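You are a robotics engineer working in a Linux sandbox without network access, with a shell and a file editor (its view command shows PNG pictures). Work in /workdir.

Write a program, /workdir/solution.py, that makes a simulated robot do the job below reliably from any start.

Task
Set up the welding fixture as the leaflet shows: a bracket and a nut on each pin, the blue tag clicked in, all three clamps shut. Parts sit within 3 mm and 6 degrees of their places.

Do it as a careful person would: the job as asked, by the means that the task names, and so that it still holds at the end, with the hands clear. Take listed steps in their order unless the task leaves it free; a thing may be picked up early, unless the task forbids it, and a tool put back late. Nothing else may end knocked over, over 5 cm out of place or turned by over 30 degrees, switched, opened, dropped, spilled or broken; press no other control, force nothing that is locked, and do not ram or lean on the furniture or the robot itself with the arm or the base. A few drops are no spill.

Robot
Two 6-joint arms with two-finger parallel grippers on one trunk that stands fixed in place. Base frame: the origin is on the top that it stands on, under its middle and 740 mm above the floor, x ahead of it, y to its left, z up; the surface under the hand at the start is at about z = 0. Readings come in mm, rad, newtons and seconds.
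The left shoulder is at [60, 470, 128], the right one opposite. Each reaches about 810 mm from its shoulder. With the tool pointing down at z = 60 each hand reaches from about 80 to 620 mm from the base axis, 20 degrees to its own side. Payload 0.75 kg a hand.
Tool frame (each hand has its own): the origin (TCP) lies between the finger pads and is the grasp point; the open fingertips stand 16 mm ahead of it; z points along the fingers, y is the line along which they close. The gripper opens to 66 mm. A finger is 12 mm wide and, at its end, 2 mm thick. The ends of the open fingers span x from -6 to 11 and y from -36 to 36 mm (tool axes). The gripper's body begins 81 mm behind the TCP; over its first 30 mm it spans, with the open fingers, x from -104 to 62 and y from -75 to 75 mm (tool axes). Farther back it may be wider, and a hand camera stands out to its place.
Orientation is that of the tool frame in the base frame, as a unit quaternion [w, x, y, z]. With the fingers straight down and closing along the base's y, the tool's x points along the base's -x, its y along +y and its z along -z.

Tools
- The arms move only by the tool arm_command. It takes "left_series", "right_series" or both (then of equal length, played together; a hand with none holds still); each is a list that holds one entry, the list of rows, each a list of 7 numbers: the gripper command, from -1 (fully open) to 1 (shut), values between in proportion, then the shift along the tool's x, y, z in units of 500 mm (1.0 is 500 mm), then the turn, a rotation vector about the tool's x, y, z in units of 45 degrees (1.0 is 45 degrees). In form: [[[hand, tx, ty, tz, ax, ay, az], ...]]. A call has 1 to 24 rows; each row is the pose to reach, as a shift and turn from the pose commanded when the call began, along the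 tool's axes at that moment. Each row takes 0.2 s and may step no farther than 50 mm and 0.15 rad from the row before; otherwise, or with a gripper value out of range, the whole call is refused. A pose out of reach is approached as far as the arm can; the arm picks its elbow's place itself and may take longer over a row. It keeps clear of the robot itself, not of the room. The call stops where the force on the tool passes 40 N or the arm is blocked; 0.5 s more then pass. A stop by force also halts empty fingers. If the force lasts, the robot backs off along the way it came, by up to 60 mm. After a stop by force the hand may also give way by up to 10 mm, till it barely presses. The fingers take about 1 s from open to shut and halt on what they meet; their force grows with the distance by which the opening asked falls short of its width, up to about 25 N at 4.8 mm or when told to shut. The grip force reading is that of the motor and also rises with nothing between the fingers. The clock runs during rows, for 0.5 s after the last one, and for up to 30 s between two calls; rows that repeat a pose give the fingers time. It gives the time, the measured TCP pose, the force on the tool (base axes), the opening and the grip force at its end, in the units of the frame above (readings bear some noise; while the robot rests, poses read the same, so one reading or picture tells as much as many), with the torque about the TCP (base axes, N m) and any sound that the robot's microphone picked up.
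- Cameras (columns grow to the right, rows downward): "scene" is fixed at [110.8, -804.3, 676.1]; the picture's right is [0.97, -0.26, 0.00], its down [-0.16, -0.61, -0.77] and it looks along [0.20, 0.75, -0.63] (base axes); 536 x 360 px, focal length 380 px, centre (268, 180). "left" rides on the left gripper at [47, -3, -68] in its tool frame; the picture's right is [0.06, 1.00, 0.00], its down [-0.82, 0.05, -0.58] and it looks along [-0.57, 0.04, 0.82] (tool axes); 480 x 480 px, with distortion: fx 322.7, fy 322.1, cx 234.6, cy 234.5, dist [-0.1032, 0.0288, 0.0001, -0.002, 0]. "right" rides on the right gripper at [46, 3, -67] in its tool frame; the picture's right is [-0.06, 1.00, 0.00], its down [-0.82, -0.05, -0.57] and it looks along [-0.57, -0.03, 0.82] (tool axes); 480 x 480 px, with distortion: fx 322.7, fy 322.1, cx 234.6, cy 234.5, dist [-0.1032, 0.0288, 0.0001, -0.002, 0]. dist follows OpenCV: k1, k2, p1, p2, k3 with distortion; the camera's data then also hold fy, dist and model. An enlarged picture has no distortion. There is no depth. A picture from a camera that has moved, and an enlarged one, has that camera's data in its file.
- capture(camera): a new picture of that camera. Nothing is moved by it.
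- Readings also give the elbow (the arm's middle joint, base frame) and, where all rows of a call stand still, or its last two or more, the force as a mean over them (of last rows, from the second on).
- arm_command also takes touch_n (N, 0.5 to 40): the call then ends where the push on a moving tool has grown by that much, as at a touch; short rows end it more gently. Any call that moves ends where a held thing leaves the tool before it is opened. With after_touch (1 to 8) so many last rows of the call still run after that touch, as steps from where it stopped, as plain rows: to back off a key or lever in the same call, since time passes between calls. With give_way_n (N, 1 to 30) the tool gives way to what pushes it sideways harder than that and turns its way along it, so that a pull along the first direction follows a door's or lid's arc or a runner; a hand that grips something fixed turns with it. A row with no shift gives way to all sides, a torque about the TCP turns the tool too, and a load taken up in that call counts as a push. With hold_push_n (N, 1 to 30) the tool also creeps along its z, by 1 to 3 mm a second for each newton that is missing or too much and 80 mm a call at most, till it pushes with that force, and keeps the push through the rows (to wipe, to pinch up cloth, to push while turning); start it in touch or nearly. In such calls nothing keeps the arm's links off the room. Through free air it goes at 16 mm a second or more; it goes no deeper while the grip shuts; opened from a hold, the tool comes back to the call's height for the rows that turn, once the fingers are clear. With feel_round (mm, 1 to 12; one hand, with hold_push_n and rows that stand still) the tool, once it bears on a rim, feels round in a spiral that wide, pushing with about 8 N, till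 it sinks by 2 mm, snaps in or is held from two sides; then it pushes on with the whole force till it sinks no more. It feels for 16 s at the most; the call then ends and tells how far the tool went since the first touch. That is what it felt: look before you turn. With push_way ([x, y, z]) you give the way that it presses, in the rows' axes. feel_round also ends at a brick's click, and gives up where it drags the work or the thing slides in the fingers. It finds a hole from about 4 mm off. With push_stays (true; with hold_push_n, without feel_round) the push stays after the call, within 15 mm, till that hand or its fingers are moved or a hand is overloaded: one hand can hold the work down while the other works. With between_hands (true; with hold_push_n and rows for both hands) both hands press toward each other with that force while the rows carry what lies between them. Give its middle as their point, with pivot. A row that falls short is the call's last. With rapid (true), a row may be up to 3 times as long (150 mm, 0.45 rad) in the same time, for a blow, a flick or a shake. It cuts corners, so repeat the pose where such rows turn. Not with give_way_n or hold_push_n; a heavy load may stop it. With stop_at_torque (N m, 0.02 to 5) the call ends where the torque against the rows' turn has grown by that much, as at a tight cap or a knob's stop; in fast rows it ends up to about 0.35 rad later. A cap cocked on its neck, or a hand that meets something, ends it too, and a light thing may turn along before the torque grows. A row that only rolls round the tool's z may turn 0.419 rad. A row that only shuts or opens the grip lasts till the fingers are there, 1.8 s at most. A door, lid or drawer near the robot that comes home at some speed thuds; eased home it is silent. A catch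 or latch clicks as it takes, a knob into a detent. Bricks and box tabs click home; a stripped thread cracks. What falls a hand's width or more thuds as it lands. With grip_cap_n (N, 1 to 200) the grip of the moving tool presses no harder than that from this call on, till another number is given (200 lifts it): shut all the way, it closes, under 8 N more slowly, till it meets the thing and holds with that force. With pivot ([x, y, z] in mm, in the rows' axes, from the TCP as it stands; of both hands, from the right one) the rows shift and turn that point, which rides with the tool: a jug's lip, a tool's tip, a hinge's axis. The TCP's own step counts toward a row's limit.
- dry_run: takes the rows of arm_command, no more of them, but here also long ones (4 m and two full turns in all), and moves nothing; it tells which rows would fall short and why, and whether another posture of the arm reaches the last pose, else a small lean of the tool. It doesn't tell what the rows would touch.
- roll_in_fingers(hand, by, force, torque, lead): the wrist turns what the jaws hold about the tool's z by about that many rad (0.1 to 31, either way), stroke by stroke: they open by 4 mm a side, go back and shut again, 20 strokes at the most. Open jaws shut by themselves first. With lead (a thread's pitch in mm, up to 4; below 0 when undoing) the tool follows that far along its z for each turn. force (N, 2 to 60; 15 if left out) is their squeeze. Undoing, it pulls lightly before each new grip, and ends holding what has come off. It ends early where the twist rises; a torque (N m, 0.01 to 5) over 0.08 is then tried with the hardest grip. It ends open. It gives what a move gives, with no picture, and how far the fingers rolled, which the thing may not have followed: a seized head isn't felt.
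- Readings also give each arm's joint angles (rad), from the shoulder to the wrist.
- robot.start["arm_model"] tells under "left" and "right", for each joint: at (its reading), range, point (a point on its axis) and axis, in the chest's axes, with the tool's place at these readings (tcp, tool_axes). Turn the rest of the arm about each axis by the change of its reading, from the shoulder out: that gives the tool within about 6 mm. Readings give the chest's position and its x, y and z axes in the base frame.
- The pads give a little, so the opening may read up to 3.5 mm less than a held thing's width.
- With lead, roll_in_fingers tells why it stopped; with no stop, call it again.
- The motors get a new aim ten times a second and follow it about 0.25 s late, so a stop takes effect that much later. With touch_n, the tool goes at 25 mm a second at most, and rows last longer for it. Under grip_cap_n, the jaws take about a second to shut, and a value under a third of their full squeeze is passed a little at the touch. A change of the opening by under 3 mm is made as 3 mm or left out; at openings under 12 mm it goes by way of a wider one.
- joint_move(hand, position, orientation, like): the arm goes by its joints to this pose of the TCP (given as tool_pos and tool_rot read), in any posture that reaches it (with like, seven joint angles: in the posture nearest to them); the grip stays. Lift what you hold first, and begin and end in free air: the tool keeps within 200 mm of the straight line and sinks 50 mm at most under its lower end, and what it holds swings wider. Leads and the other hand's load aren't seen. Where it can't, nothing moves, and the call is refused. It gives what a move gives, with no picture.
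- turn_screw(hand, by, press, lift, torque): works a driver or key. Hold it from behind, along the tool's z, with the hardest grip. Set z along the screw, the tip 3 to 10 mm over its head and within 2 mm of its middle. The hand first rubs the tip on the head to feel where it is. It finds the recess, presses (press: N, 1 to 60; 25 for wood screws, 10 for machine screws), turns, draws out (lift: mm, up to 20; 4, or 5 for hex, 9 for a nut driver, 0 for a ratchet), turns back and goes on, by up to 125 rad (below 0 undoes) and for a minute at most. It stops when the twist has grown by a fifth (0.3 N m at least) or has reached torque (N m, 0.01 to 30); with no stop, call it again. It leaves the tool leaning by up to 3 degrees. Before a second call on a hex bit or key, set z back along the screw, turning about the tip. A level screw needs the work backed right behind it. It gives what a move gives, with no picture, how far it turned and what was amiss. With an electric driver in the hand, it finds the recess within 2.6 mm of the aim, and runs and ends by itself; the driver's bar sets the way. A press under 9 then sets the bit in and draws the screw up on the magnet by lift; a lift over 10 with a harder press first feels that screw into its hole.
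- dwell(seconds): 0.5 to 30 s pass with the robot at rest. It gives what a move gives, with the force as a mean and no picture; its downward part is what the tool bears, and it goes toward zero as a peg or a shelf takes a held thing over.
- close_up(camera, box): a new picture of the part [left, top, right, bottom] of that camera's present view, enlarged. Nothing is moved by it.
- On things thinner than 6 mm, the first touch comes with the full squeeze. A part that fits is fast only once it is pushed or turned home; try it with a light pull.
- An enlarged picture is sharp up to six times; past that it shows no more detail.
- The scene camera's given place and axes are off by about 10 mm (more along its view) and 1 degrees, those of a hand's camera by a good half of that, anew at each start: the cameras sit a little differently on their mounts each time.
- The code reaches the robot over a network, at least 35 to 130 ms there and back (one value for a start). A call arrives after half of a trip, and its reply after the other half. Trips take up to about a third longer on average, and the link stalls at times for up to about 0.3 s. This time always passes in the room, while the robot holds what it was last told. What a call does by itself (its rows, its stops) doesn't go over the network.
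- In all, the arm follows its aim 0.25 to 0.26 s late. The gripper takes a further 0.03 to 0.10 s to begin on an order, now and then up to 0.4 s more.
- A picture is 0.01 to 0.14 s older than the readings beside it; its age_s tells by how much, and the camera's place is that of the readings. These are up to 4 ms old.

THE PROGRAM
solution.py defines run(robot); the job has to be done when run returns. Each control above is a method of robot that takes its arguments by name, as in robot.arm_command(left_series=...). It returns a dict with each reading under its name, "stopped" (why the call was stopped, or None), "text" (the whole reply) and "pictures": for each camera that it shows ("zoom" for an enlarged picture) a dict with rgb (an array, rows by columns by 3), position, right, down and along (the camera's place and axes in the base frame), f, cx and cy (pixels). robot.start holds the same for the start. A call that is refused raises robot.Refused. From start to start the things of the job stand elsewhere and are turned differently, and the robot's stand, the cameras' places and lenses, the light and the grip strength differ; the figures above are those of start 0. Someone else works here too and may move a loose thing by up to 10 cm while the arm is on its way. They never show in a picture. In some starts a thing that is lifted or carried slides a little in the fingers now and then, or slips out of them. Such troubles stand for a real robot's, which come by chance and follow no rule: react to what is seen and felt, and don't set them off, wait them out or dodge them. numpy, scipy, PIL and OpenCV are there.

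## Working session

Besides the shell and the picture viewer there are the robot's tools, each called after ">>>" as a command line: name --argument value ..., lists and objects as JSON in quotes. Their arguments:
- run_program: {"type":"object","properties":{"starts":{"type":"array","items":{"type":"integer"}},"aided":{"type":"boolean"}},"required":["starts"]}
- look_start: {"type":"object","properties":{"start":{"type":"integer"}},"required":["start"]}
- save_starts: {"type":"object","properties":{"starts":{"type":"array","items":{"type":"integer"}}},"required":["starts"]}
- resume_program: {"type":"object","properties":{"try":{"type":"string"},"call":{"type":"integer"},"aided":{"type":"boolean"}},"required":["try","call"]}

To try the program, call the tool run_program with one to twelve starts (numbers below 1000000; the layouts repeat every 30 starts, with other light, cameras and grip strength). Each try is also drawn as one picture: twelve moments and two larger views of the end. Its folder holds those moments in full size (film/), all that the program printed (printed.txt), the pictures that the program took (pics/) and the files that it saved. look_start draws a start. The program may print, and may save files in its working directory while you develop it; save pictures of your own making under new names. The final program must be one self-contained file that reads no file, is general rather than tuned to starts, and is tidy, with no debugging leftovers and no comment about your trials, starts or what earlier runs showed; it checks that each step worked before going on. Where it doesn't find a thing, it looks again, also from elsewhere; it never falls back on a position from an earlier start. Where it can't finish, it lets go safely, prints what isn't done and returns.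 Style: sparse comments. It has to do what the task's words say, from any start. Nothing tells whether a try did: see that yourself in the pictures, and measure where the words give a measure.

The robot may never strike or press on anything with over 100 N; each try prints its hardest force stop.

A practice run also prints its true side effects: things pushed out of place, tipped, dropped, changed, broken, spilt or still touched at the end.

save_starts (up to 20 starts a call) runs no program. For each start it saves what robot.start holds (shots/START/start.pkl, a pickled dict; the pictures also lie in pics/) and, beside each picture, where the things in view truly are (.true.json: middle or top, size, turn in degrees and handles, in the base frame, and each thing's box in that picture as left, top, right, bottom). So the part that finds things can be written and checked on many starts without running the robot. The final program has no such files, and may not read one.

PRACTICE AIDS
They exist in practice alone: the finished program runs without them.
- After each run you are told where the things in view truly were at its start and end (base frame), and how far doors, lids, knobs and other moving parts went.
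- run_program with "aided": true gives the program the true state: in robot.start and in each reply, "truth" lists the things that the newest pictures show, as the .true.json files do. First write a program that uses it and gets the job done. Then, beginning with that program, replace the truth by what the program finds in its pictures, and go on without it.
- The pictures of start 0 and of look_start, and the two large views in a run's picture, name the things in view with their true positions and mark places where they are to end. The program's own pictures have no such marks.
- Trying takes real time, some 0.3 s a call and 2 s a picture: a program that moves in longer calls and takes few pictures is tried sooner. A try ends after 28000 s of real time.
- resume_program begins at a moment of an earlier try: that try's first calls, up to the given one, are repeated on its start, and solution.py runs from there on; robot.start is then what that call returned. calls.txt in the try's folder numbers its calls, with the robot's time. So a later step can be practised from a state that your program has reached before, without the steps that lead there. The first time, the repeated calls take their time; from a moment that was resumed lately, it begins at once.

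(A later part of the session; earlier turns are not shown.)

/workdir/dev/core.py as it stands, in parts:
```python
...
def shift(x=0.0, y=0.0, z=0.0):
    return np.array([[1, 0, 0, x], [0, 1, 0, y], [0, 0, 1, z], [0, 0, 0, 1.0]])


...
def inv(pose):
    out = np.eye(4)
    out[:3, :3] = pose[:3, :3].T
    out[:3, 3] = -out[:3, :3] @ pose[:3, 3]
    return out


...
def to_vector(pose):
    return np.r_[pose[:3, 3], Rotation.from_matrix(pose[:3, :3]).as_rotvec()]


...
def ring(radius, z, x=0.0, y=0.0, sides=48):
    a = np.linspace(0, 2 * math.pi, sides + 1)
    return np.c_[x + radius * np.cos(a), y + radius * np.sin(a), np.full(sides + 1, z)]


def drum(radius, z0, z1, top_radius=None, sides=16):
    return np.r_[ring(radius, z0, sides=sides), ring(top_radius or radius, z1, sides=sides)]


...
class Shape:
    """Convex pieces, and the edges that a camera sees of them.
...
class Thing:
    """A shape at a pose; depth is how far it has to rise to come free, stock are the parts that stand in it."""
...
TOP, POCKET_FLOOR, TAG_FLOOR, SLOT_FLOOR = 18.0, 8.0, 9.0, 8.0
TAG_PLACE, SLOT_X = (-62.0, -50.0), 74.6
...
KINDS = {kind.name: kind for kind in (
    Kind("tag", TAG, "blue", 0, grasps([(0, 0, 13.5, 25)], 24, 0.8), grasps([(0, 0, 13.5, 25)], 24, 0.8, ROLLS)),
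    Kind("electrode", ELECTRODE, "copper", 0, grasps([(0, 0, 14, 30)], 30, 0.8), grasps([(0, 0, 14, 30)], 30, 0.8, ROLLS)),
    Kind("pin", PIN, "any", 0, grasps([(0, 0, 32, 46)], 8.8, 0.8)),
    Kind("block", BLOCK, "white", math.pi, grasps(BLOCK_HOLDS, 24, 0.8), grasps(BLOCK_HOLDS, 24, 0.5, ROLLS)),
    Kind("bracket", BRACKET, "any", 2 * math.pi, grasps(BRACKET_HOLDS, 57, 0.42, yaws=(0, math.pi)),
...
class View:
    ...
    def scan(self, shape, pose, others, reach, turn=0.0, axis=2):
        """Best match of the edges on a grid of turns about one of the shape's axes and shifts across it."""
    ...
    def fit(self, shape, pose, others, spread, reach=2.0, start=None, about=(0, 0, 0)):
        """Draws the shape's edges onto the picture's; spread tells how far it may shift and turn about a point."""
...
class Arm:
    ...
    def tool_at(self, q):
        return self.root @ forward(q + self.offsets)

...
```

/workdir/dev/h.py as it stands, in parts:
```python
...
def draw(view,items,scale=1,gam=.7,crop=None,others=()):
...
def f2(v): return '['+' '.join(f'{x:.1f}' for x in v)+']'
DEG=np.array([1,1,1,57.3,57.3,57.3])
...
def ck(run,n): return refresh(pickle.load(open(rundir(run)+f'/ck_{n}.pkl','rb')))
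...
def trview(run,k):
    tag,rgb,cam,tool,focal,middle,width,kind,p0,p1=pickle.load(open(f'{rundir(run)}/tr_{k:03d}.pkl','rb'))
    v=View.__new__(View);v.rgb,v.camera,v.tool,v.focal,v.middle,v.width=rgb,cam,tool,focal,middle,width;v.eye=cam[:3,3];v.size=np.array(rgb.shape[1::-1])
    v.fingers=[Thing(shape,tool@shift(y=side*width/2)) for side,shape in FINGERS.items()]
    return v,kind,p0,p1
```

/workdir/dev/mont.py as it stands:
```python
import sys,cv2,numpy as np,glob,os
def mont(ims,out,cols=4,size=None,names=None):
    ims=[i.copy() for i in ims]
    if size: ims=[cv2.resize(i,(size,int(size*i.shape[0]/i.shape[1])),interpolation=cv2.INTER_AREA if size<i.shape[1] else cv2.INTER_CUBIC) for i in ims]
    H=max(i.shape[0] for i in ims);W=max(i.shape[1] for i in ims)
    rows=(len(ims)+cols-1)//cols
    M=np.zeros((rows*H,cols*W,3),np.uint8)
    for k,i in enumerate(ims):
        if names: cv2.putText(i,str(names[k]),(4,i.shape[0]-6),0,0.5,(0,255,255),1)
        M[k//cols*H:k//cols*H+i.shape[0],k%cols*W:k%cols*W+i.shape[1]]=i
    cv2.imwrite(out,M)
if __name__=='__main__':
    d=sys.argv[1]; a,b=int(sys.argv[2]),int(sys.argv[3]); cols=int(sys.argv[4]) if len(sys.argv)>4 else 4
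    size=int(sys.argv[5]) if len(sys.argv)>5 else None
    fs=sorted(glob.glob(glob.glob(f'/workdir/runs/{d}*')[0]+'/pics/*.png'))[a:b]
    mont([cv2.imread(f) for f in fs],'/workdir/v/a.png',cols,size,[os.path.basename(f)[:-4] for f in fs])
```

>>> run_program --starts '[0,1,2]'

```text
start 0: the program ran to its end; ended at 645 s after 396 calls; force stops 0; side effects: none; picture: runs/039_start0/film.png
truly, at the start (base frame, mm): copper electrode middle [330.0, -324.0, 15.0], turned 168.0 degrees; black locating pin middle [260.0, -212.0, 31.0], turned -85.0 degrees; white rest block middle [130.0, -66.0, 21.0], turned 174.0 degrees; weld nut middle [257.0, -176.0, 24.0], turned -85.0 degrees; copper electrode middle [506.0, -18.0, 15.0], turned -39.0 degrees; black locating pin middle [320.0, -206.0, 31.0], turned -85.0 degrees; white rest block middle [172.0, -178.0, 21.0], turned -83.0 degrees; bracket blank middle [349.0, 367.0, 17.0], turned -105.0 degrees; weld nut middle [316.0, -170.0, 24.0], turned -85.0 degrees; copper electrode middle [240.0, -444.0, 15.0], turned -102.0 degrees; black locating pin middle [380.0, -200.0, 31.0], turned -85.0 degrees; white rest block middle [484.0, -268.0, 21.0], turned 106.0 degrees; bracket blank middle [473.0, 296.0, 17.0], turned 103.0 degrees; weld nut middle [376.0, -165.0, 24.0], turned -85.0 degrees; blue data tag middle [442.0, -185.0, 13.0], turned 43.0 degrees; middle red clamp middle [454.0, 50.0, 79.0], turned to 90.0 degrees (shut 0.0, open 90.0)
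truly, at the end (base frame, mm): copper electrode middle [295.0, 51.0, 23.0], turned -149.0 degrees; black locating pin middle [260.0, -212.0, 31.0], turned -85.0 degrees; white rest block middle [130.0, -66.0, 21.0], turned 174.0 degrees; bracket blank middle [65.0, 281.0, 17.0], turned -5.0 degrees; weld nut middle [257.0, -176.0, 24.0], turned -85.0 degrees; copper electrode middle [506.0, -18.0, 15.0], turned -39.0 degrees; black locating pin middle [320.0, -206.0, 31.0], turned -85.0 degrees; white rest block middle [172.0, -178.0, 21.0], turned -83.0 degrees; weld nut middle [316.0, -170.0, 24.0], turned -85.0 degrees; copper electrode middle [295.0, -49.0, 23.0], turned -56.0 degrees; black locating pin middle [380.0, -200.0, 31.0], turned -85.0 degrees; white rest block middle [484.0, -268.0, 21.0], turned 106.0 degrees; weld nut middle [376.0, -165.0, 24.0], turned -85.0 degrees; blue data tag middle [233.0, 0.0, 21.0], turned 73.0 degrees; pin and nut holder middle [318.0, -188.0, 13.0], turned -85.0 degrees; left red clamp middle [454.0, 150.0, 79.0], turned to 90.0 degrees (shut 0.0, open 90.0)
truly, parts that move: middle red clamp turns from 0 (shut) to 90 (open) degrees: 90 at the start, 90 to 90 on the way, 90 at the end; right red clamp turns from 0 (shut) to 90 (open) degrees: 90 at the start, 90 to 90 on the way, 90 at the end; left red clamp turns from 0 (shut) to 90 (open) degrees: 90 at the start, 90 to 90 on the way, 90 at the end
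314 trouble: the electrode is not where it was
325 trouble: the electrode is not where it was
336 trouble: the electrode is not where it was
345 trouble: the electrode is not where it was
354 trouble: the electrode is not where it was
363 trouble: the electrode is not where it was
372 trouble: the electrode is not where it was
383 trouble: the electrode is not where it was
394 trouble: the electrode is not where it was
394 Giving up: the electrode is not where it was
396 Not done: a electrode is not in its place; a pin is not in its place; a pin is not in its place; a pin is not in its place; a block is not in its place; a block is not in its place; a block is not in its place; a bracket is not in its place; a bracket is not in its place; a bracket is not in its place; a nut is not in its place; a nut is not in its place; a nut is not in its place; a clamp is not shut; a clamp is not shut; a clamp is not shut

start 1: the program ran to its end; ended at 735 s after 1186 calls; force stops 0; side effects: none; picture: runs/039_start1/film.png
truly, at the start (base frame, mm): copper electrode middle [376.0, -459.0, 15.0], turned 162.0 degrees; black locating pin middle [324.0, -368.0, 31.0], turned -106.0 degrees; white rest block middle [507.0, -566.0, 21.0], turned 132.0 degrees; bracket blank middle [242.0, 133.0, 17.0], turned -8.0 degrees; weld nut middle [334.0, -333.0, 24.0], turned -106.0 degrees; copper electrode middle [121.0, -268.0, 15.0], turned -176.0 degrees; black locating pin middle [382.0, -385.0, 31.0], turned -106.0 degrees; white rest block middle [118.0, -331.0, 21.0], turned 146.0 degrees; bracket blank middle [224.0, 264.0, 17.0], turned 152.0 degrees; weld nut middle [392.0, -350.0, 24.0], turned -106.0 degrees; copper electrode middle [219.0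, -482.0, 15.0], turned 7.0 degrees; black locating pin middle [439.0, -401.0, 31.0], turned -106.0 degrees; white rest block middle [523.0, -446.0, 21.0], turned 86.0 degrees; bracket blank middle [433.0, 204.0, 17.0], turned 70.0 degrees; weld nut middle [449.0, -367.0, 24.0], turned -106.0 degrees; blue data tag middle [524.0, -309.0, 13.0], turned -138.0 degrees
truly, at the end (base frame, mm): copper electrode middle [296.0, -100.0, 23.0], turned -136.0 degrees; black locating pin middle [324.0, -368.0, 31.0], turned -106.0 degrees; white rest block middle [507.0, -566.0, 21.0], turned 132.0 degrees; bracket blank middle [242.0, 133.0, 17.0], turned -8.0 degrees; weld nut middle [334.0, -333.0, 24.0], turned -106.0 degrees; copper electrode middle [295.0, 0.0, 23.0], turned 167.0 degrees; black locating pin middle [382.0, -385.0, 31.0], turned -106.0 degrees; white rest block middle [118.0, -331.0, 21.0], turned 146.0 degrees; bracket blank middle [224.0, 264.0, 17.0], turned 152.0 degrees; weld nut middle [392.0, -350.0, 24.0], turned -106.0 degrees; copper electrode middle [245.0, -498.0, 15.0], turned 40.0 degrees; black locating pin middle [439.0, -401.0, 31.0], turned -106.0 degrees; white rest block middle [523.0, -446.0, 21.0], turned 86.0 degrees; bracket blank middle [433.0, 204.0, 17.0], turned 70.0 degrees; weld nut middle [449.0, -367.0, 24.0], turned -106.0 degrees; blue data tag middle [233.0, -150.0, 21.0], turned -89.0 degrees
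truly, parts that move: middle red clamp turns from 0 (shut) to 90 (open) degrees: 90 at the start, 90 to 90 on the way, 90 at the end; right red clamp turns from 0 (shut) to 90 (open) degrees: 90 at the start, 90 to 90 on the way, 90 at the end; left red clamp turns from 0 (shut) to 90 (open) degrees: 90 at the start, 90 to 90 on the way, 90 at the end
179 trouble: the tag does not go in
310 trouble: stopped in row 11 (right hand): the held thing left the tool; the commanded pose is now the measured one
326 trouble: the electrode is not where it was
443 trouble: the electrode is not where it was
570 trouble: the electrode is not where it was
697 trouble: the electrode is not where it was
823 trouble: the electrode is not where it was
940 trouble: the electrode is not where it was
1057 trouble: the electrode is not where it was
1184 trouble: the electrode is not where it was
1184 Giving up: the electrode is not where it was
1186 Not done: a electrode is not in its place; a pin is not in its place; a pin is not in its place; a pin is not in its place; a block is not in its place; a block is not in its place; a block is not in its place; a bracket is not in its place; a bracket is not in its place; a bracket is not in its place; a nut is not in its place; a nut is not in its place; a nut is not in its place; a clamp is not shut; a clamp is not shut; a clamp is not shut

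start 2: the program ran to its end; ended at 519 s after 570 calls; force stops 0; side effects: none; picture: runs/039_start2/film.png
truly, at the start (base frame, mm): copper electrode middle [153.0, -367.0, 15.0], turned -147.0 degrees; black locating pin middle [249.0, -272.0, 31.0], turned -114.0 degrees; white rest block middle [542.0, -411.0, 21.0], turned 10.0 degrees; bracket blank middle [174.0, 325.0, 17.0], turned -101.0 degrees; weld nut middle [263.0, -239.0, 24.0], turned -114.0 degrees; copper electrode middle [266.0, -391.0, 15.0], turned 103.0 degrees; black locating pin middle [304.0, -296.0, 31.0], turned -114.0 degrees; white rest block middle [295.0, -495.0, 21.0], turned 36.0 degrees; bracket blank middle [276.0, 279.0, 17.0], turned -94.0 degrees; weld nut middle [318.0, -263.0, 24.0], turned -114.0 degrees; copper electrode middle [437.0, -257.0, 15.0], turned 67.0 degrees; black locating pin middle [359.0, -320.0, 31.0], turned -114.0 degrees; white rest block middle [153.0, -229.0, 21.0], turned -30.0 degrees; bracket blank middle [522.0, 298.0, 17.0], turned 160.0 degrees; weld nut middle [373.0, -287.0, 24.0], turned -114.0 degrees; blue data tag middle [342.0, -404.0, 13.0], turned -59.0 degrees
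truly, at the end (base frame, mm): copper electrode middle [153.0, -367.0, 15.0], turned -147.0 degrees; black locating pin middle [249.0, -272.0, 31.0], turned -114.0 degrees; white rest block middle [542.0, -411.0, 21.0], turned 10.0 degrees; bracket blank middle [174.0, 325.0, 17.0], turned -101.0 degrees; weld nut middle [263.0, -239.0, 24.0], turned -114.0 degrees; copper electrode middle [266.0, -391.0, 15.0], turned 103.0 degrees; black locating pin middle [304.0, -296.0, 31.0], turned -114.0 degrees; white rest block middle [295.0, -495.0, 21.0], turned 36.0 degrees; bracket blank middle [276.0, 279.0, 17.0], turned -94.0 degrees; weld nut middle [318.0, -263.0, 24.0], turned -114.0 degrees; copper electrode middle [437.0, -257.0, 15.0], turned 67.0 degrees; black locating pin middle [359.0, -320.0, 31.0], turned -114.0 degrees; white rest block middle [153.0, -229.0, 21.0], turned -30.0 degrees; bracket blank middle [522.0, 298.0, 17.0], turned 160.0 degrees; weld nut middle [373.0, -287.0, 24.0], turned -114.0 degrees; blue data tag middle [233.0, -50.0, 21.0], turned -13.0 degrees
truly, parts that move: right red clamp turns from 0 (shut) to 90 (open) degrees: 90 at the start, 90 to 90 on the way, 90 at the end; middle red clamp turns from 0 (shut) to 90 (open) degrees: 90 at the start, 90 to 90 on the way, 90 at the end; left red clamp turns from 0 (shut) to 90 (open) degrees: 90 at the start, 90 to 90 on the way, 90 at the end
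161 trouble: the electrode is not where it was
213 trouble: the electrode is not where it was
265 trouble: the electrode is not where it was
317 trouble: the electrode is not where it was
368 trouble: the electrode is not where it was
420 trouble: the electrode is not where it was
468 trouble: the electrode is not where it was
518 trouble: the electrode is not where it was
568 trouble: the electrode is not where it was
568 Giving up: the electrode is not where it was
570 Not done: a electrode is not in its place; a electrode is not in its place; a electrode is not in its place; a pin is not in its place; a pin is not in its place; a pin is not in its place; a block is not in its place; a block is not in its place; a block is not in its place; a bracket is not in its place; a bracket is not in its place; a bracket is not in its place; a nut is not in its place; a nut is not in its place; a nut is not in its place; a clamp is not shut; a clamp is not shut; a clamp is not shut
```

```bash
cd /workdir/runs; for s in 0 1 2; do echo == $s; grep -v -E "ckpt" 039_start$s/trace.txt | head -75 | cut -c1-150; done
```

```text
== 0
113 stock 0.51 0.81
113 move tag right True 0.04 0
115 #1 take tag r [0.2 0.5 0.3 -0.0 -0.0 0.0] 107 0.97 1.00 x3.6
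117 #2 take tag r [0.2 0.1 0.4 -0.0 -0.0 0.0] 107 0.99 1.00 x3.8
120   grip tag [-0.4 0.5 0.3 0.0 0.2 -0.2] 22.6
123 #3 load tag r [-0.2 0.4 0.5 -0.1 -0.4 -0.1] 104 0.92 1.00 x3.7
125 #4 load tag r [-0.5 1.3 0.4 -0.0 0.1 -0.1] 104 0.93 1.00 x3.7
125   over [-0.5 0.0 15.2]
127   press 5 [0.0 0.0] [0.8 0.7 -2.1] [1.3 1.4 15.7]
130   press 5 [-0.4 -0.3] [1.0 0.7 -2.0] [1.5 0.5 15.1]
132   press 5 [-1.0 -0.6] [-0.7 0.3 -0.8] [2.1 3.3 12.3]
134   press 5 [-0.4 -0.9] [-0.8 0.1 -1.0] [1.0 2.5 12.7]
136 #5 load tag r [-0.7 1.2 0.1 0.5 2.5 -0.1] 104 0.89 1.00 x3.7
136   over [-1.8 0.0 15.3]
137   press 5 [0.0 0.0] [1.0 -0.2 -4.2] [5.1 12.4 -1.2]
138   down [1.3 0.9 -0.4] [1.8 2.5 8.8]
142 #6 take tag r [-0.1 0.5 0.1 -0.0 -0.0 -0.0] 70 0.96 1.00 x4.6
146   press 4 [-1.3 -0.9 -0.5] [-2.7 -8.7 8.3] []
147   press 7 [-1.2 -0.9 -0.6] [-3.2 -8.0 12.7] []
148   press 10 [-1.2 -0.8 -0.7] [-2.4 -6.5 17.2] []
149   press 13 [-0.7 0.2 -1.4] [-2.3 -5.7 19.0] ['heard: snap']
275 move electrode right True 0.16 9
277 #7 take electrode r [0.2 -0.2 0.2 -0.0 -0.1 0.0] 160 0.91 0.83 x3.3
279 #8 take electrode r [0.2 -0.1 0.3 -0.0 -0.0 -0.0] 161 0.89 0.79 x3.6
281   grip electrode [0.2 0.0 0.5 -0.0 0.3 -0.1] 29.4
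285 #9 load electrode r [0.2 0.2 0.2 0.0 -0.5 -0.1] 160 0.90 0.81 x3.2
287 #10 load electrode r [-1.5 0.8 0.8 -0.2 2.0 -0.1] 161 0.79 0.81 x3.2
287   over [-0.8 -1.7 17.1]
288   press 5 [0.0 0.0] [0.0 -0.2 -8.5] [7.5 12.6 -3.0]
289   down [0.3 0.6 0.4] [1.4 2.7 13.9]
293 #11 take electrode r [0.8 1.1 0.2 -0.0 -0.0 -0.0] 120 0.94 0.98 x4.3
293 move electrode right True 0.16 9
295 #12 take electrode r [0.6 -0.1 0.1 -0.0 -0.0 0.0] 162 0.80 0.78 x2.9
297 #13 take electrode r [0.3 -0.2 0.3 -0.0 -0.0 -0.0] 162 0.84 0.78 x3.2
299   grip electrode [0.4 0.2 0.9 -0.1 0.0 -0.1] 28.8
303 #14 load electrode r [-0.1 0.4 0.5 -0.1 -0.6 -0.0] 161 0.91 1.00 x3.0
305 #15 load electrode r [-0.3 1.0 0.3 -0.0 0.1 -0.1] 161 0.91 1.00 x3.0
305   over [-0.7 -1.8 9.9]
306   press 5 [0.0 0.0] [1.0 0.6 -6.6] [1.3 1.6 2.0]
307   down [0.8 0.8 -0.3] [2.9 4.7 13.2]
311 #16 take electrode r [0.7 1.0 0.2 -0.0 -0.0 -0.0] 120 0.90 1.00 x3.7
311 move electrode left True 1.5 24
314 #17 take electrode l [-1.1 0.3 0.3 0.0 0.0 0.0] 157 0.96 0.15 x4.1
314 trouble: the electrode is not where it was
320 move electrode left True 1.62 24
323 #18 take electrode l [0.9 0.3 0.2 -0.0 0.0 0.0] 163 0.87 0.80 x4.2
325 #19 take electrode l [0.2 -0.2 -0.3 -0.0 -0.0 0.0] 94 0.57 0.46 x3.0
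325 trouble: the electrode is not where it was
331 move electrode left True 1.62 24
334 #20 take electrode l [0.7 0.7 0.3 -0.0 0.0 -0.0] 163 0.96 0.81 x4.2
336 #21 take electrode l [0.3 -0.5 -0.2 -0.0 -0.0 0.0] 94 0.60 0.47 x3.1
336 trouble: the electrode is not where it was
342 move electrode left True 1.62 24
345 #22 take electrode l [-0.7 0.6 -0.1 0.0 0.0 0.0] 158 0.30 0.02 x4.0
345 trouble: the electrode is not where it was
351 move electrode left True 1.64 24
354 #23 take electrode l [-0.1 0.6 -0.1 -0.0 0.0 0.0] 158 0.28 0.02 x4.1
354 trouble: the electrode is not where it was
360 move electrode left True 1.62 24
363 #24 take electrode l [-0.6 -0.2 -0.1 -0.0 0.0 0.0] 157 0.31 0.02 x4.0
363 trouble: the electrode is not where it was
369 move electrode left True 1.61 24
372 #25 take electrode l [-0.6 0.4 -0.1 -0.0 0.0 0.0] 158 0.29 0.02 x4.0
372 trouble: the electrode is not where it was
378 move electrode left True 1.63 24
381 #26 take electrode l [1.0 0.6 0.3 -0.0 0.0 -0.0] 163 0.94 0.78 x4.2
383 #27 take electrode l [0.4 -0.5 -0.2 -0.0 0.0 0.0] 94 0.55 0.48 x3.0
383 trouble: the electrode is not where it was
389 move electrode left True 1.63 24
392 #28 take electrode l [0.9 0.5 0.2 -0.0 0.0 -0.0] 163 0.89 0.81 x4.2
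394 #29 take electrode l [0.3 -0.5 -0.2 -0.0 0.0 0.0] 94 0.55 0.46 x3.1
394 trouble: the electrode is not where it was
394 Giving up: the electrode is not where it was
396 Not done: a electrode is not in its place; a pin is not in its place; a pin is not in its place; a pin is not in its place; a block is not in its 
== 1
133 stock 0.42 0.86
133 move tag right True 0.04 0
135 #1 take tag r [2.2 2.4 -0.4 -0.0 -0.1 -0.0] 107 0.77 1.00 x3.2
137 #2 take tag r [0.0 0.1 -0.4 -0.0 -0.1 -0.0] 107 0.75 1.00 x3.3
139   grip tag [0.3 -0.1 -0.2 -0.2 -0.2 -0.1] 22.4
143 #3 load tag r [1.5 1.1 -1.9 -0.1 -0.2 0.0] 94 0.91 1.00 x3.1
145 #4 load tag r [0.7 -0.0 0.4 -0.0 0.2 0.0] 94 0.94 1.00 x3.2
145   over [-0.8 0.9 16.5]
146   press 5 [0.0 0.0] [0.4 1.5 0.5] [-2.4 -0.3 22.1]
148   press 5 [-0.2 -0.6] [0.9 0.4 0.9] [-2.1 -1.7 20.9]
150   press 5 [-0.8 -0.9] [0.2 -0.3 0.7] [-0.6 -0.3 21.7]
152   press 5 [-1.1 -0.5] [0.4 0.2 0.9] [-0.5 -1.1 21.8]
154 #5 load tag r [0.1 -0.4 0.4 -0.1 2.0 -0.1] 94 0.97 1.00 x3.2
154   over [0.5 -1.1 13.8]
155   press 5 [0.0 0.0] [0.7 0.2 0.9] [0.2 0.7 16.0]
157   press 5 [-0.6 0.0] [0.2 0.7 0.7] [-0.6 -0.2 17.2]
159   press 5 [-1.1 -0.9] [-0.5 0.2 0.1] [-1.2 -0.2 14.5]
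161   press 5 [-0.6 -1.6] [-1.3 -1.3 0.5] [-1.5 -0.8 16.1]
163 #6 load tag r [-0.5 0.0 0.4 -0.5 3.7 0.1] 94 0.85 1.00 x3.1
163   over [-0.5 -2.0 14.6]
164   press 5 [0.0 0.0] [0.2 1.3 0.4] [1.7 4.8 6.0]
166   press 5 [0.0 -1.2] [0.5 -0.1 0.6] [-1.7 -0.3 17.7]
168   press 5 [-0.6 -1.9] [0.3 -0.4 0.5] [-1.2 -0.9 19.2]
170   press 5 [-1.6 -2.0] [-1.2 0.1 0.3] [-0.4 0.7 14.3]
172 #7 load tag r [-0.4 -0.2 0.4 -0.3 3.6 0.1] 94 0.94 1.00 x3.1
172   over [-1.5 -1.6 15.9]
173   press 5 [0.0 0.0] [-0.7 1.5 -0.1] [0.1 3.8 6.6]
175   press 5 [-0.3 -0.7] [0.7 0.4 0.7] [-1.8 -1.8 18.1]
177   press 5 [-1.2 -1.1] [-0.1 0.7 0.6] [-1.1 -1.1 16.9]
179   press 5 [-1.7 -1.5] [-0.9 0.9 0.2] [-1.1 0.2 10.7]
179 trouble: the tag does not go in
182 #8 load tag r [0.3 -0.2 0.2 -0.1 1.1 -0.0] 94 0.94 1.00 x3.0
184 #9 load tag r [0.5 -0.2 0.1 -0.1 0.1 0.0] 94 0.93 1.00 x3.0
186 #10 load tag r [1.0 -0.2 0.2 0.0 0.1 0.0] 94 0.93 1.00 x3.0
186   over [-0.4 0.2 18.1]
187   press 5 [0.0 0.0] [0.3 1.2 0.6] [-2.8 -2.9 20.3]
189   press 5 [-0.1 -0.7] [0.8 0.9 0.9] [-2.7 -2.9 21.1]
191   press 5 [-0.7 -1.4] [0.8 0.1 0.6] [-2.2 -2.3 18.9]
193   press 5 [-1.1 -1.7] [0.1 -0.0 0.8] [-2.2 -2.7 15.2]
195 #11 load tag r [0.5 -0.1 0.4 -0.0 0.2 0.1] 94 0.90 1.00 x3.0
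195   over [0.7 -1.1 14.3]
196   press 5 [0.0 0.0] [1.6 1.7 0.8] [-0.2 -2.1 15.4]
199   press 5 [-0.7 -0.5] [-1.9 1.1 -6.7] [-0.4 2.1 4.2]
200   down [-1.7 2.1 1.0] [-3.2 0.1 10.7]
204 #12 take tag r [1.1 1.5 0.6 0.0 -0.0 -0.0] 72 0.96 1.00 x3.8
208   press 4 [-0.4 0.3 -0.1] [-1.8 -0.8 15.6] []
209   press 7 [-0.7 0.4 -0.8] [-3.2 -2.8 22.3] ['heard: snap']
210 move electrode right True 0.07 0
212 #13 take electrode r [-0.6 2.3 -0.4 -0.1 -0.0 0.0] 161 0.88 0.79 x2.8
214 #14 take electrode r [0.0 0.4 -0.5 -0.1 -0.0 -0.0] 160 0.93 0.80 x2.9
216   grip electrode [-0.4 -0.5 -0.9 -0.0 -0.0 -0.2] 28.6
220 #15 load electrode r [0.6 1.1 -0.4 -0.3 -0.1 0.0] 154 0.94 0.90 x2.6
222 #16 load electrode r [0.5 -0.2 0.1 -0.0 0.1 0.1] 154 0.92 0.93 x2.6
222   over [0.1 -0.6 16.8]
223   press 5 [0.0 0.0] [-1.0 0.8 -1.4] [-2.5 -0.3 9.9]
225   press 5 [0.6 -0.4] [1.1 0.1 0.1] [-0.3 2.1 17.7]
227   press 5 [-0.0 -0.5] [1.3 -0.1 -0.0] [0.6 1.9 16.3]
229   press 5 [-0.7 -0.4] [-1.4 0.4 -5.6] [0.6 1.7 3.0]
230   down [-1.1 0.8 0.1] [-0.7 1.8 11.8]
234 #17 take electrode r [0.7 0.1 0.4 0.0 -0.0 -0.0] 120 0.88 0.97 x3.6
234 move electrode right True 0.07 0
236 #18 take electrode r [2.0 3.6 0.1 0.0 -0.0 0.0] 161 0.69 0.80 x2.8
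238 #19 take electrode r [0.1 0.2 0.3 0.0 -0.0 0.0] 160 0.68 0.80 x2.9
240   grip electrode [0.8 -0.5 0.4 -0.1 0.4 -0.0] 28.8
243 #20 load electrode r [-0.1 1.0 1.7 0.2 -0.7 0.0] 155 0.91 0.87 x2.6
245 #21 load electrode r [0.5 0.1 -0.1 0.1 -0.1 0.0] 155 0.94 0.93 x2.5
245   over [0.7 -0.5 16.8]
246   press 5 [0.0 0.0] [-0.0 0.9 -0.5] [-0.8 1.6 6.5]
248   press 5 [0.2 -0.7] [-0.2 0.7 -3.8] [0.7 3.0 3.0]
249   down [-0.7 0.4 1.2] [1.4 5.7 11.7]
253 #22 take electrode r [0.6 -0.3 0.6 0.0 -0.0 -0.0] 120 0.81 0.97 x3.5
302 move electrode right True 0.46 9
305 #23 take electrode r [2.1 2.4 0.1 -0.0 -0.0 0.0] 153 0.84 0.59 x3.7
307 #24 take electrode r [0.1 0.9 0.2 -0.0 0.1 -0.0] 157 0.92 0.78 x3.1
309   grip electrode [0.0 0.1 0.1 0.1 0.4 -0.0] 29.2
== 2
94 stock 0.43 0.9
94 move tag right True 0.04 0
96 #1 take tag r [0.1 1.7 -0.1 -0.0 -0.0 0.0] 106 0.99 1.00 x3.5
98 #2 take tag r [-0.2 0.1 -0.1 -0.0 -0.0 0.0] 107 0.98 1.00 x3.7
100   grip tag [0.2 0.1 -0.4 -0.0 0.2 0.0] 22.4
104 #3 load tag r [0.5 -0.4 -0.2 0.0 -0.3 0.0] 94 0.97 1.00 x3.5
106 #4 load tag r [0.1 -0.7 0.2 0.0 0.0 0.1] 95 0.96 1.00 x3.5
106   over [-0.4 1.5 15.7]
107   press 5 [0.0 0.0] [-1.0 1.0 -3.6] [0.5 3.0 3.9]
108   down [-1.0 1.2 0.7] [-0.1 3.3 9.4]
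112 #5 take tag r [0.6 0.4 0.4 0.0 -0.0 0.0] 72 0.96 1.00 x4.6
117   press 4 [-0.3 -0.1 -1.0] [0.2 -1.6 8.5] []
118   press 7 [-0.3 -0.3 -1.1] [2.2 -8.3 15.9] []
119   press 10 [-0.3 -0.2 -1.1] [1.9 -6.1 17.7] []
120   press 13 [-0.2 -0.2 -1.2] [1.0 -5.2 19.2] []
121   press 16 [-0.4 0.2 -2.0] [0.3 -2.5 21.1] ['heard: snap']
158 move electrode right True 0.85 17
161 #6 take electrode r [3.6 -0.2 -0.1 -0.0 -0.0 0.0] 156 0.44 0.49 x4.4
161 trouble: the electrode is not where it was
211 move electrode right True 0.84 17
213 #7 take electrode r [3.0 -1.0 -0.1 -0.0 -0.0 0.0] 156 0.42 0.49 x4.2
213 trouble: the electrode is not where it was
263 move electrode right True 0.83 17
265 #8 take electrode r [3.5 -1.4 -0.1 -0.0 -0.0 0.0] 157 0.37 0.55 x4.2
265 trouble: the electrode is not where it was
315 move electrode right True 0.83 17
317 #9 take electrode r [2.5 -0.5 -0.1 -0.0 -0.0 0.0] 156 0.44 0.51 x4.2
317 trouble: the electrode is not where it was
366 move electrode right True 0.83 17
368 #10 take electrode r [2.9 -1.3 -0.1 -0.0 -0.0 0.0] 156 0.42 0.49 x4.2
368 trouble: the electrode is not where it was
418 move electrode right True 0.83 17
420 #11 take electrode r [3.1 -1.0 -0.1 -0.0 -0.0 0.0] 156 0.38 0.48 x4.2
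420 trouble: the electrode is not where it was
465 move electrode right True 0.77 17
468 #12 take electrode r [-0.6 0.9 0.1 -0.0 -0.0 -0.0] 94 0.60 0.01 x3.7
468 trouble: the electrode is not where it was
516 move electrode right True 0.84 17
518 #13 take electrode r [3.1 -0.5 -0.1 -0.0 -0.0 0.0] 156 0.41 0.49 x4.2
518 trouble: the electrode is not where it was
566 move electrode right True 0.84 17
568 #14 take electrode r [3.4 -0.8 -0.1 -0.0 -0.0 0.0] 156 0.42 0.54 x4.2
568 trouble: the electrode is not where it was
568 Giving up: the electrode is not where it was
570 Not done: a electrode is not in its place; a electrode is not in its place; a electrode is not in its place; a pin is not in its place; a pin is n
```

```bash
cd /workdir/dev; grep -v ckpt ../runs/039_start1/trace.txt | sed -n 76,100p | cut -c1-150; OMP_NUM_THREADS=1 python3 - <<'EOF'
from h import *
ims=[cv2.imread(f'/workdir/runs/039_start{s}/tr_{k:03d}.jpg') for s,k in [(0,17),(0,18),(0,19),(0,22),(2,6),(2,12),(1,4),(1,12),(1,23),(1,24),(1,25),(1,26)]]
mont(ims,'/workdir/v/a.png',4,400)
EOF
```

```text
310 trouble: stopped in row 11 (right hand): the held thing left the tool; the commanded pose is now the measured one
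324 move electrode right True 0.07 0
326 #25 take electrode r [-2.3 -1.0 -0.0 -0.0 -0.0 -0.0] 159 0.33 0.91 x2.8
326 trouble: the electrode is not where it was
441 move electrode right True 0.16 9
443 #26 take electrode r [2.6 1.3 -0.0 0.0 -0.0 0.0] 158 0.32 0.93 x3.0
443 trouble: the electrode is not where it was
568 move electrode right True 0.16 9
570 #27 take electrode r [1.0 1.3 -0.0 0.0 -0.0 -0.0] 158 0.36 0.93 x3.0
570 trouble: the electrode is not where it was
695 move electrode right True 0.16 9
697 #28 take electrode r [0.5 0.9 -0.0 0.0 -0.0 0.0] 158 0.30 0.93 x3.0
697 trouble: the electrode is not where it was
821 move electrode right True 0.16 9
823 #29 take electrode r [1.4 1.5 -0.0 0.0 -0.0 -0.0] 158 0.35 0.93 x2.9
823 trouble: the electrode is not where it was
938 move electrode right True 0.16 9
940 #30 take electrode r [2.1 1.6 -0.0 0.0 -0.0 0.0] 158 0.34 0.93 x3.0
940 trouble: the electrode is not where it was
1055 move electrode right True 0.16 9
1057 #31 take electrode r [2.3 1.7 -0.0 0.0 -0.0 -0.0] 158 0.34 0.93 x3.0
1057 trouble: the electrode is not where it was
1182 move electrode right True 0.16 9
1184 #32 take electrode r [0.9 0.9 0.0 0.0 -0.0 -0.0] 158 0.41 0.93 x3.0
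1184 trouble: the electrode is not where it was
```

View /workdir/v/a.png

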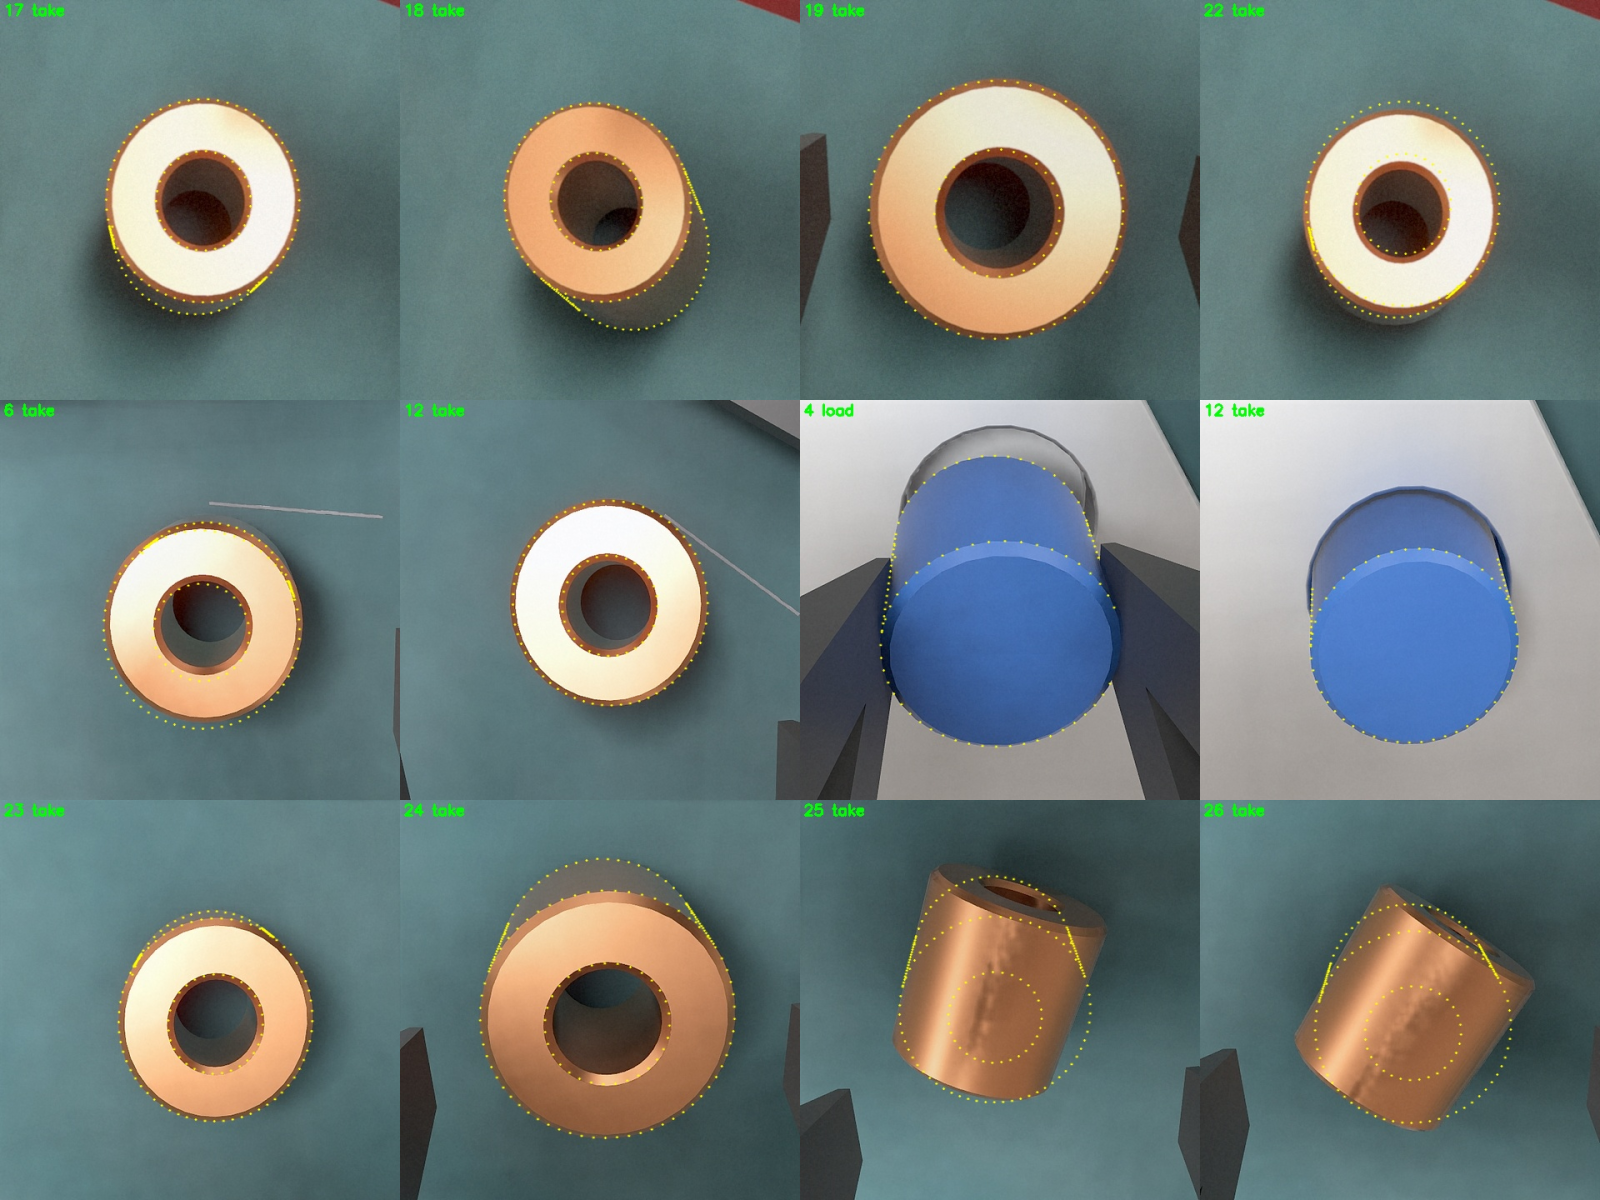

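```bash
cd /workdir/dev; cat l2.py; python3 l2.py 039_start1 0 308 313 left | cut -c1-260
```

```text
from h import *
import sys
L=pickle.load(open(rundir(sys.argv[1])+'/log.pkl','rb'));b=int(sys.argv[2])
for i in range(int(sys.argv[3])-b,min(len(L),int(sys.argv[4])-b+1)):
    n,k,r=L[i]
    print('-----',i+b,n,{a:(len(v[0]) if 'series' in a else v) for a,v in k.items()})
    print('\n'.join(l for l in r['text'].splitlines() if not l.startswith('chest') and not l.startswith(sys.argv[5]+'_')))
----- 308 arm_command {'right_series': 9, 'touch_n': 15}
time: 526.3
right_tool_pos: [222.7, -481.0, 30.2]
right_tool_rot: [-0.065, -0.261, 0.963, -0.028]
right_wrist_force: [-0.3, 0.7, 4.6]
right_mean force: [0.2, 0.49, 5.12]
right_ft_torque: [0.02, 0.26, -0.06]
right_gripper_width: 39.6
right_gripper_force: 0.1
right_joint angles: [0.037, -0.311, 0.0, 2.628, -0.105, 0.941, -0.429]
right_elbow: [25.1, -471.0, 431.9]
right joints allow a turn about the tool's z of: [3.491, -2.618]
----- 309 arm_command {'right_series': 2}
time: 527.5
right_tool_pos: [222.4, -481.3, 29.8]
right_tool_rot: [-0.066, -0.261, 0.963, -0.029]
right_wrist_force: [-0.4, -0.2, 7.6]
right_mean force: [-0.35, 0.3, 5.95]
right_ft_torque: [0.08, 0.06, -0.04]
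right_gripper_width: 29.2
right_gripper_force: 33.0
right_joint angles: [0.037, -0.309, 0.0, 2.63, -0.106, 0.941, -0.426]
right_elbow: [26.1, -470.9, 432.0]
right joints allow a turn about the tool's z of: [3.491, -2.618]
----- 310 arm_command {'right_series': 14}
time: 530.7
right_tool_pos: [230.5, -476.3, 99.5]
right_tool_rot: [-0.072, -0.261, 0.962, -0.028]
right_wrist_force: [-0.8, 0.1, 0.2]
right_ft_torque: [-0.08, 0.01, 0.05]
right_gripper_width: 0.0
right_gripper_force: 26.3
right_joint angles: [0.061, -0.447, 0.0, 2.457, -0.087, 1.264, -0.44]
right_elbow: [-16.0, -475.0, 423.8]
right joints allow a turn about the tool's z of: [3.491, -2.618]
stopped in row 11 (right hand): the held thing left the tool; the commanded pose is now the measured one
----- 311 dwell {'seconds': 1}
time: 532.3
right_tool_pos: [230.6, -476.3, 99.6]
right_tool_rot: [-0.072, -0.261, 0.962, -0.028]
right_wrist_force: [-1.3, 1.0, 0.2]
right_mean force: [-1.83, 0.91, -0.35]
right_ft_torque: [-0.06, 0.01, 0.0]
right_gripper_width: 0.0
right_gripper_force: 25.9
right_joint angles: [0.059, -0.447, 0.0, 2.457, -0.087, 1.264, -0.44]
right_elbow: [-16.0, -475.0, 423.8]
----- 312 arm_command {'right_series': 2}
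time: 534.0
right_tool_pos: [230.6, -476.7, 99.6]
right_tool_rot: [-0.072, -0.261, 0.962, -0.028]
right_wrist_force: [1.4, -0.6, 1.1]
right_mean force: [1.35, -0.07, 0.37]
right_ft_torque: [0.04, 0.02, 0.0]
right_gripper_width: 40.0
right_gripper_force: 0.0
right_joint angles: [0.059, -0.447, 0.0, 2.457, -0.089, 1.264, -0.438]
right_elbow: [-16.0, -475.0, 423.8]
right joints allow a turn about the tool's z of: [3.491, -2.618]
----- 313 arm_command {'right_series': 4}
time: 535.4
right_tool_pos: [234.6, -475.4, 119.9]
right_tool_rot: [-0.066, -0.259, 0.963, -0.032]
right_wrist_force: [1.6, -0.9, -6.2]
right_ft_torque: [0.05, -0.27, 0.03]
right_gripper_width: 40.0
right_gripper_force: 0.0
right_joint angles: [0.07, -0.473, 0.0, 2.402, -0.091, 1.335, -0.429]
right_elbow: [-24.0, -476.0, 422.1]
right joints allow a turn about the tool's z of: [3.491, -2.618]
```

```bash
cd /workdir/dev; cat > r2.py <<'EOF'
from h import *
for s in (0,1,2):
    j=ck(f'039_start{s}',sorted(int(f.split('_')[-1][:-4]) for f in glob.glob(f'/workdir/runs/039_start{s}/ck_*'))[1])
    for a in j.arms:
        m=np.array([to_vector(cam@inv(a.tool_at(q)@a.mount))*DEG for q,cam,w in a.sightings])
        sq=np.array([((w@to_vector(cam@inv(a.tool_at(q)@a.mount)))**2).sum() for q,cam,w in a.sightings])
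        print(s,a.side,len(m),f2(a.calibration*np.r_[[57.3]*6,1,1,1,[57.3]*3,1,1,1]),f2(sq))
TP=Shape([drum(12.8,TOP-1,TOP)],rims=[ring(12.8,TOP)],step=1.5)
EP=Shape([drum(15.8,TOP-1,TOP)],rims=[ring(15.8,TOP)],step=1.5)
ims=[]
for s,ks in ((0,(3,4,5,9,10,14,15)),(1,(3,4,5,6,7,10,11,15,16,20,21)),(2,(3,4))):
    for k in ks:
        v,kind,p0,p1=trview(f'039_start{s}',k)
        sh,pose=(TP,shift(*TAG_PLACE)) if kind=='tag' else (EP,shift(0,round(p1[1,3]/100)*100))
        o=[Thing(KINDS[kind].shape,p1)]
        st=v.scan(sh,pose,o,3)
        f=v.fit(sh,pose,o,(2,2,.1,1e-4,1e-4,1e-4),1.5,start=st)
        print(s,k,kind,f2((f.pose-pose)[:3,3]),f.count,round(f.share,2),'h',round(p1[2,3]))
        ims.append(draw(v,[(sh,f.pose,(0,255,255))],others=o))
mont(ims,'/workdir/v/a.png',5,320)
EOF
OMP_NUM_THREADS=1 python3 r2.py
```

```text
0 right 13 [1.7 -0.4 0.3 1.1 -1.7 -3.0 7.5 5.3 -13.8 0.3 0.2 -0.2 19.0 -5.2 0.4] [63.3 33.7 3.7 4.9 2.6 1.7 1.9 30.8 3.2 41.8 9.3 20.9 3.3]
0 left 12 [2.2 0.0 -0.4 -1.2 0.6 -0.8 -6.6 -3.9 0.4 -0.2 0.1 -0.1 -8.8 -2.3 -0.6] [6.4 2.7 2.3 25.2 20.8 32.4 6.2 3.4 21.4 47.6 28.4 7.4]
1 right 20 [-2.8 0.5 0.3 1.3 -0.0 -1.0 -0.1 -4.5 3.0 0.3 0.1 -0.1 -13.7 18.1 2.7] [15.4 58.0 81.8 89.6 16.6 26.7 86.6 34.1 34.1 130.2 38.2 29.6 87.2 21.3 51.2 82.9 129.5 21.0 1.5 16.6]
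1 left 11 [-1.6 -0.1 -0.4 -1.9 -0.5 -1.0 1.5 2.3 -1.7 -0.5 -0.3 -0.1 19.3 21.5 -0.3] [14.5 1.9 1.6 22.0 14.3 3.1 16.4 8.7 6.3 4.4 8.5]
2 right 11 [2.0 0.5 0.1 -1.0 -2.7 -0.1 4.2 5.6 -9.6 0.1 -0.2 -0.0 -2.0 -20.9 2.0] [6.4 17.2 24.7 24.6 13.2 28.3 16.4 5.3 2.4 21.9 5.1]
2 left 12 [1.7 0.0 -0.3 1.5 -0.3 -0.1 -3.4 -3.8 9.9 -0.1 0.1 -0.0 -27.2 -23.5 -0.8] [7.5 0.4 301.6 5.7 5.8 2.1 2.8 29.7 4.0 30.9 1.1 23.7]
0 3 tag [-0.4 -0.2 -0.0] 18 1.0 h 59
0 4 tag [0.0 0.0 0.0] 0 0.0 h 25
0 5 tag [-0.4 0.0 -0.0] 8 1.0 h 24
0 9 electrode [0.0 0.0 0.0] 0 0.0 h 57
0 10 electrode [0.0 0.0 0.0] 0 0.0 h 25
0 14 electrode [-0.3 -0.0 0.0] 25 1.0 h 61
0 15 electrode [0.0 0.0 0.0] 0 0.0 h 18
1 3 tag [-0.9 1.7 0.0] 14 1.0 h 57
1 4 tag [0.0 0.0 0.0] 0 0.0 h 26
1 5 tag [0.0 0.0 0.0] 0 0.0 h 23
1 6 tag [0.0 0.0 0.0] 0 0.0 h 24
1 7 tag [0.0 0.0 0.0] 0 0.0 h 25
1 10 tag [0.0 0.0 0.0] 0 0.0 h 27
1 11 tag [0.0 0.0 0.0] 0 0.0 h 24
1 15 electrode [-0.8 0.8 0.0] 18 0.94 h 58
1 16 electrode [0.0 0.0 0.0] 0 0.0 h 25
1 20 electrode [-0.1 0.4 0.0] 10 0.9 h 58
1 21 electrode [0.0 0.0 0.0] 0 0.0 h 25
2 3 tag [-0.0 1.1 0.0] 13 1.0 h 58
2 4 tag [0.0 0.0 0.0] 0 0.0 h 25
```

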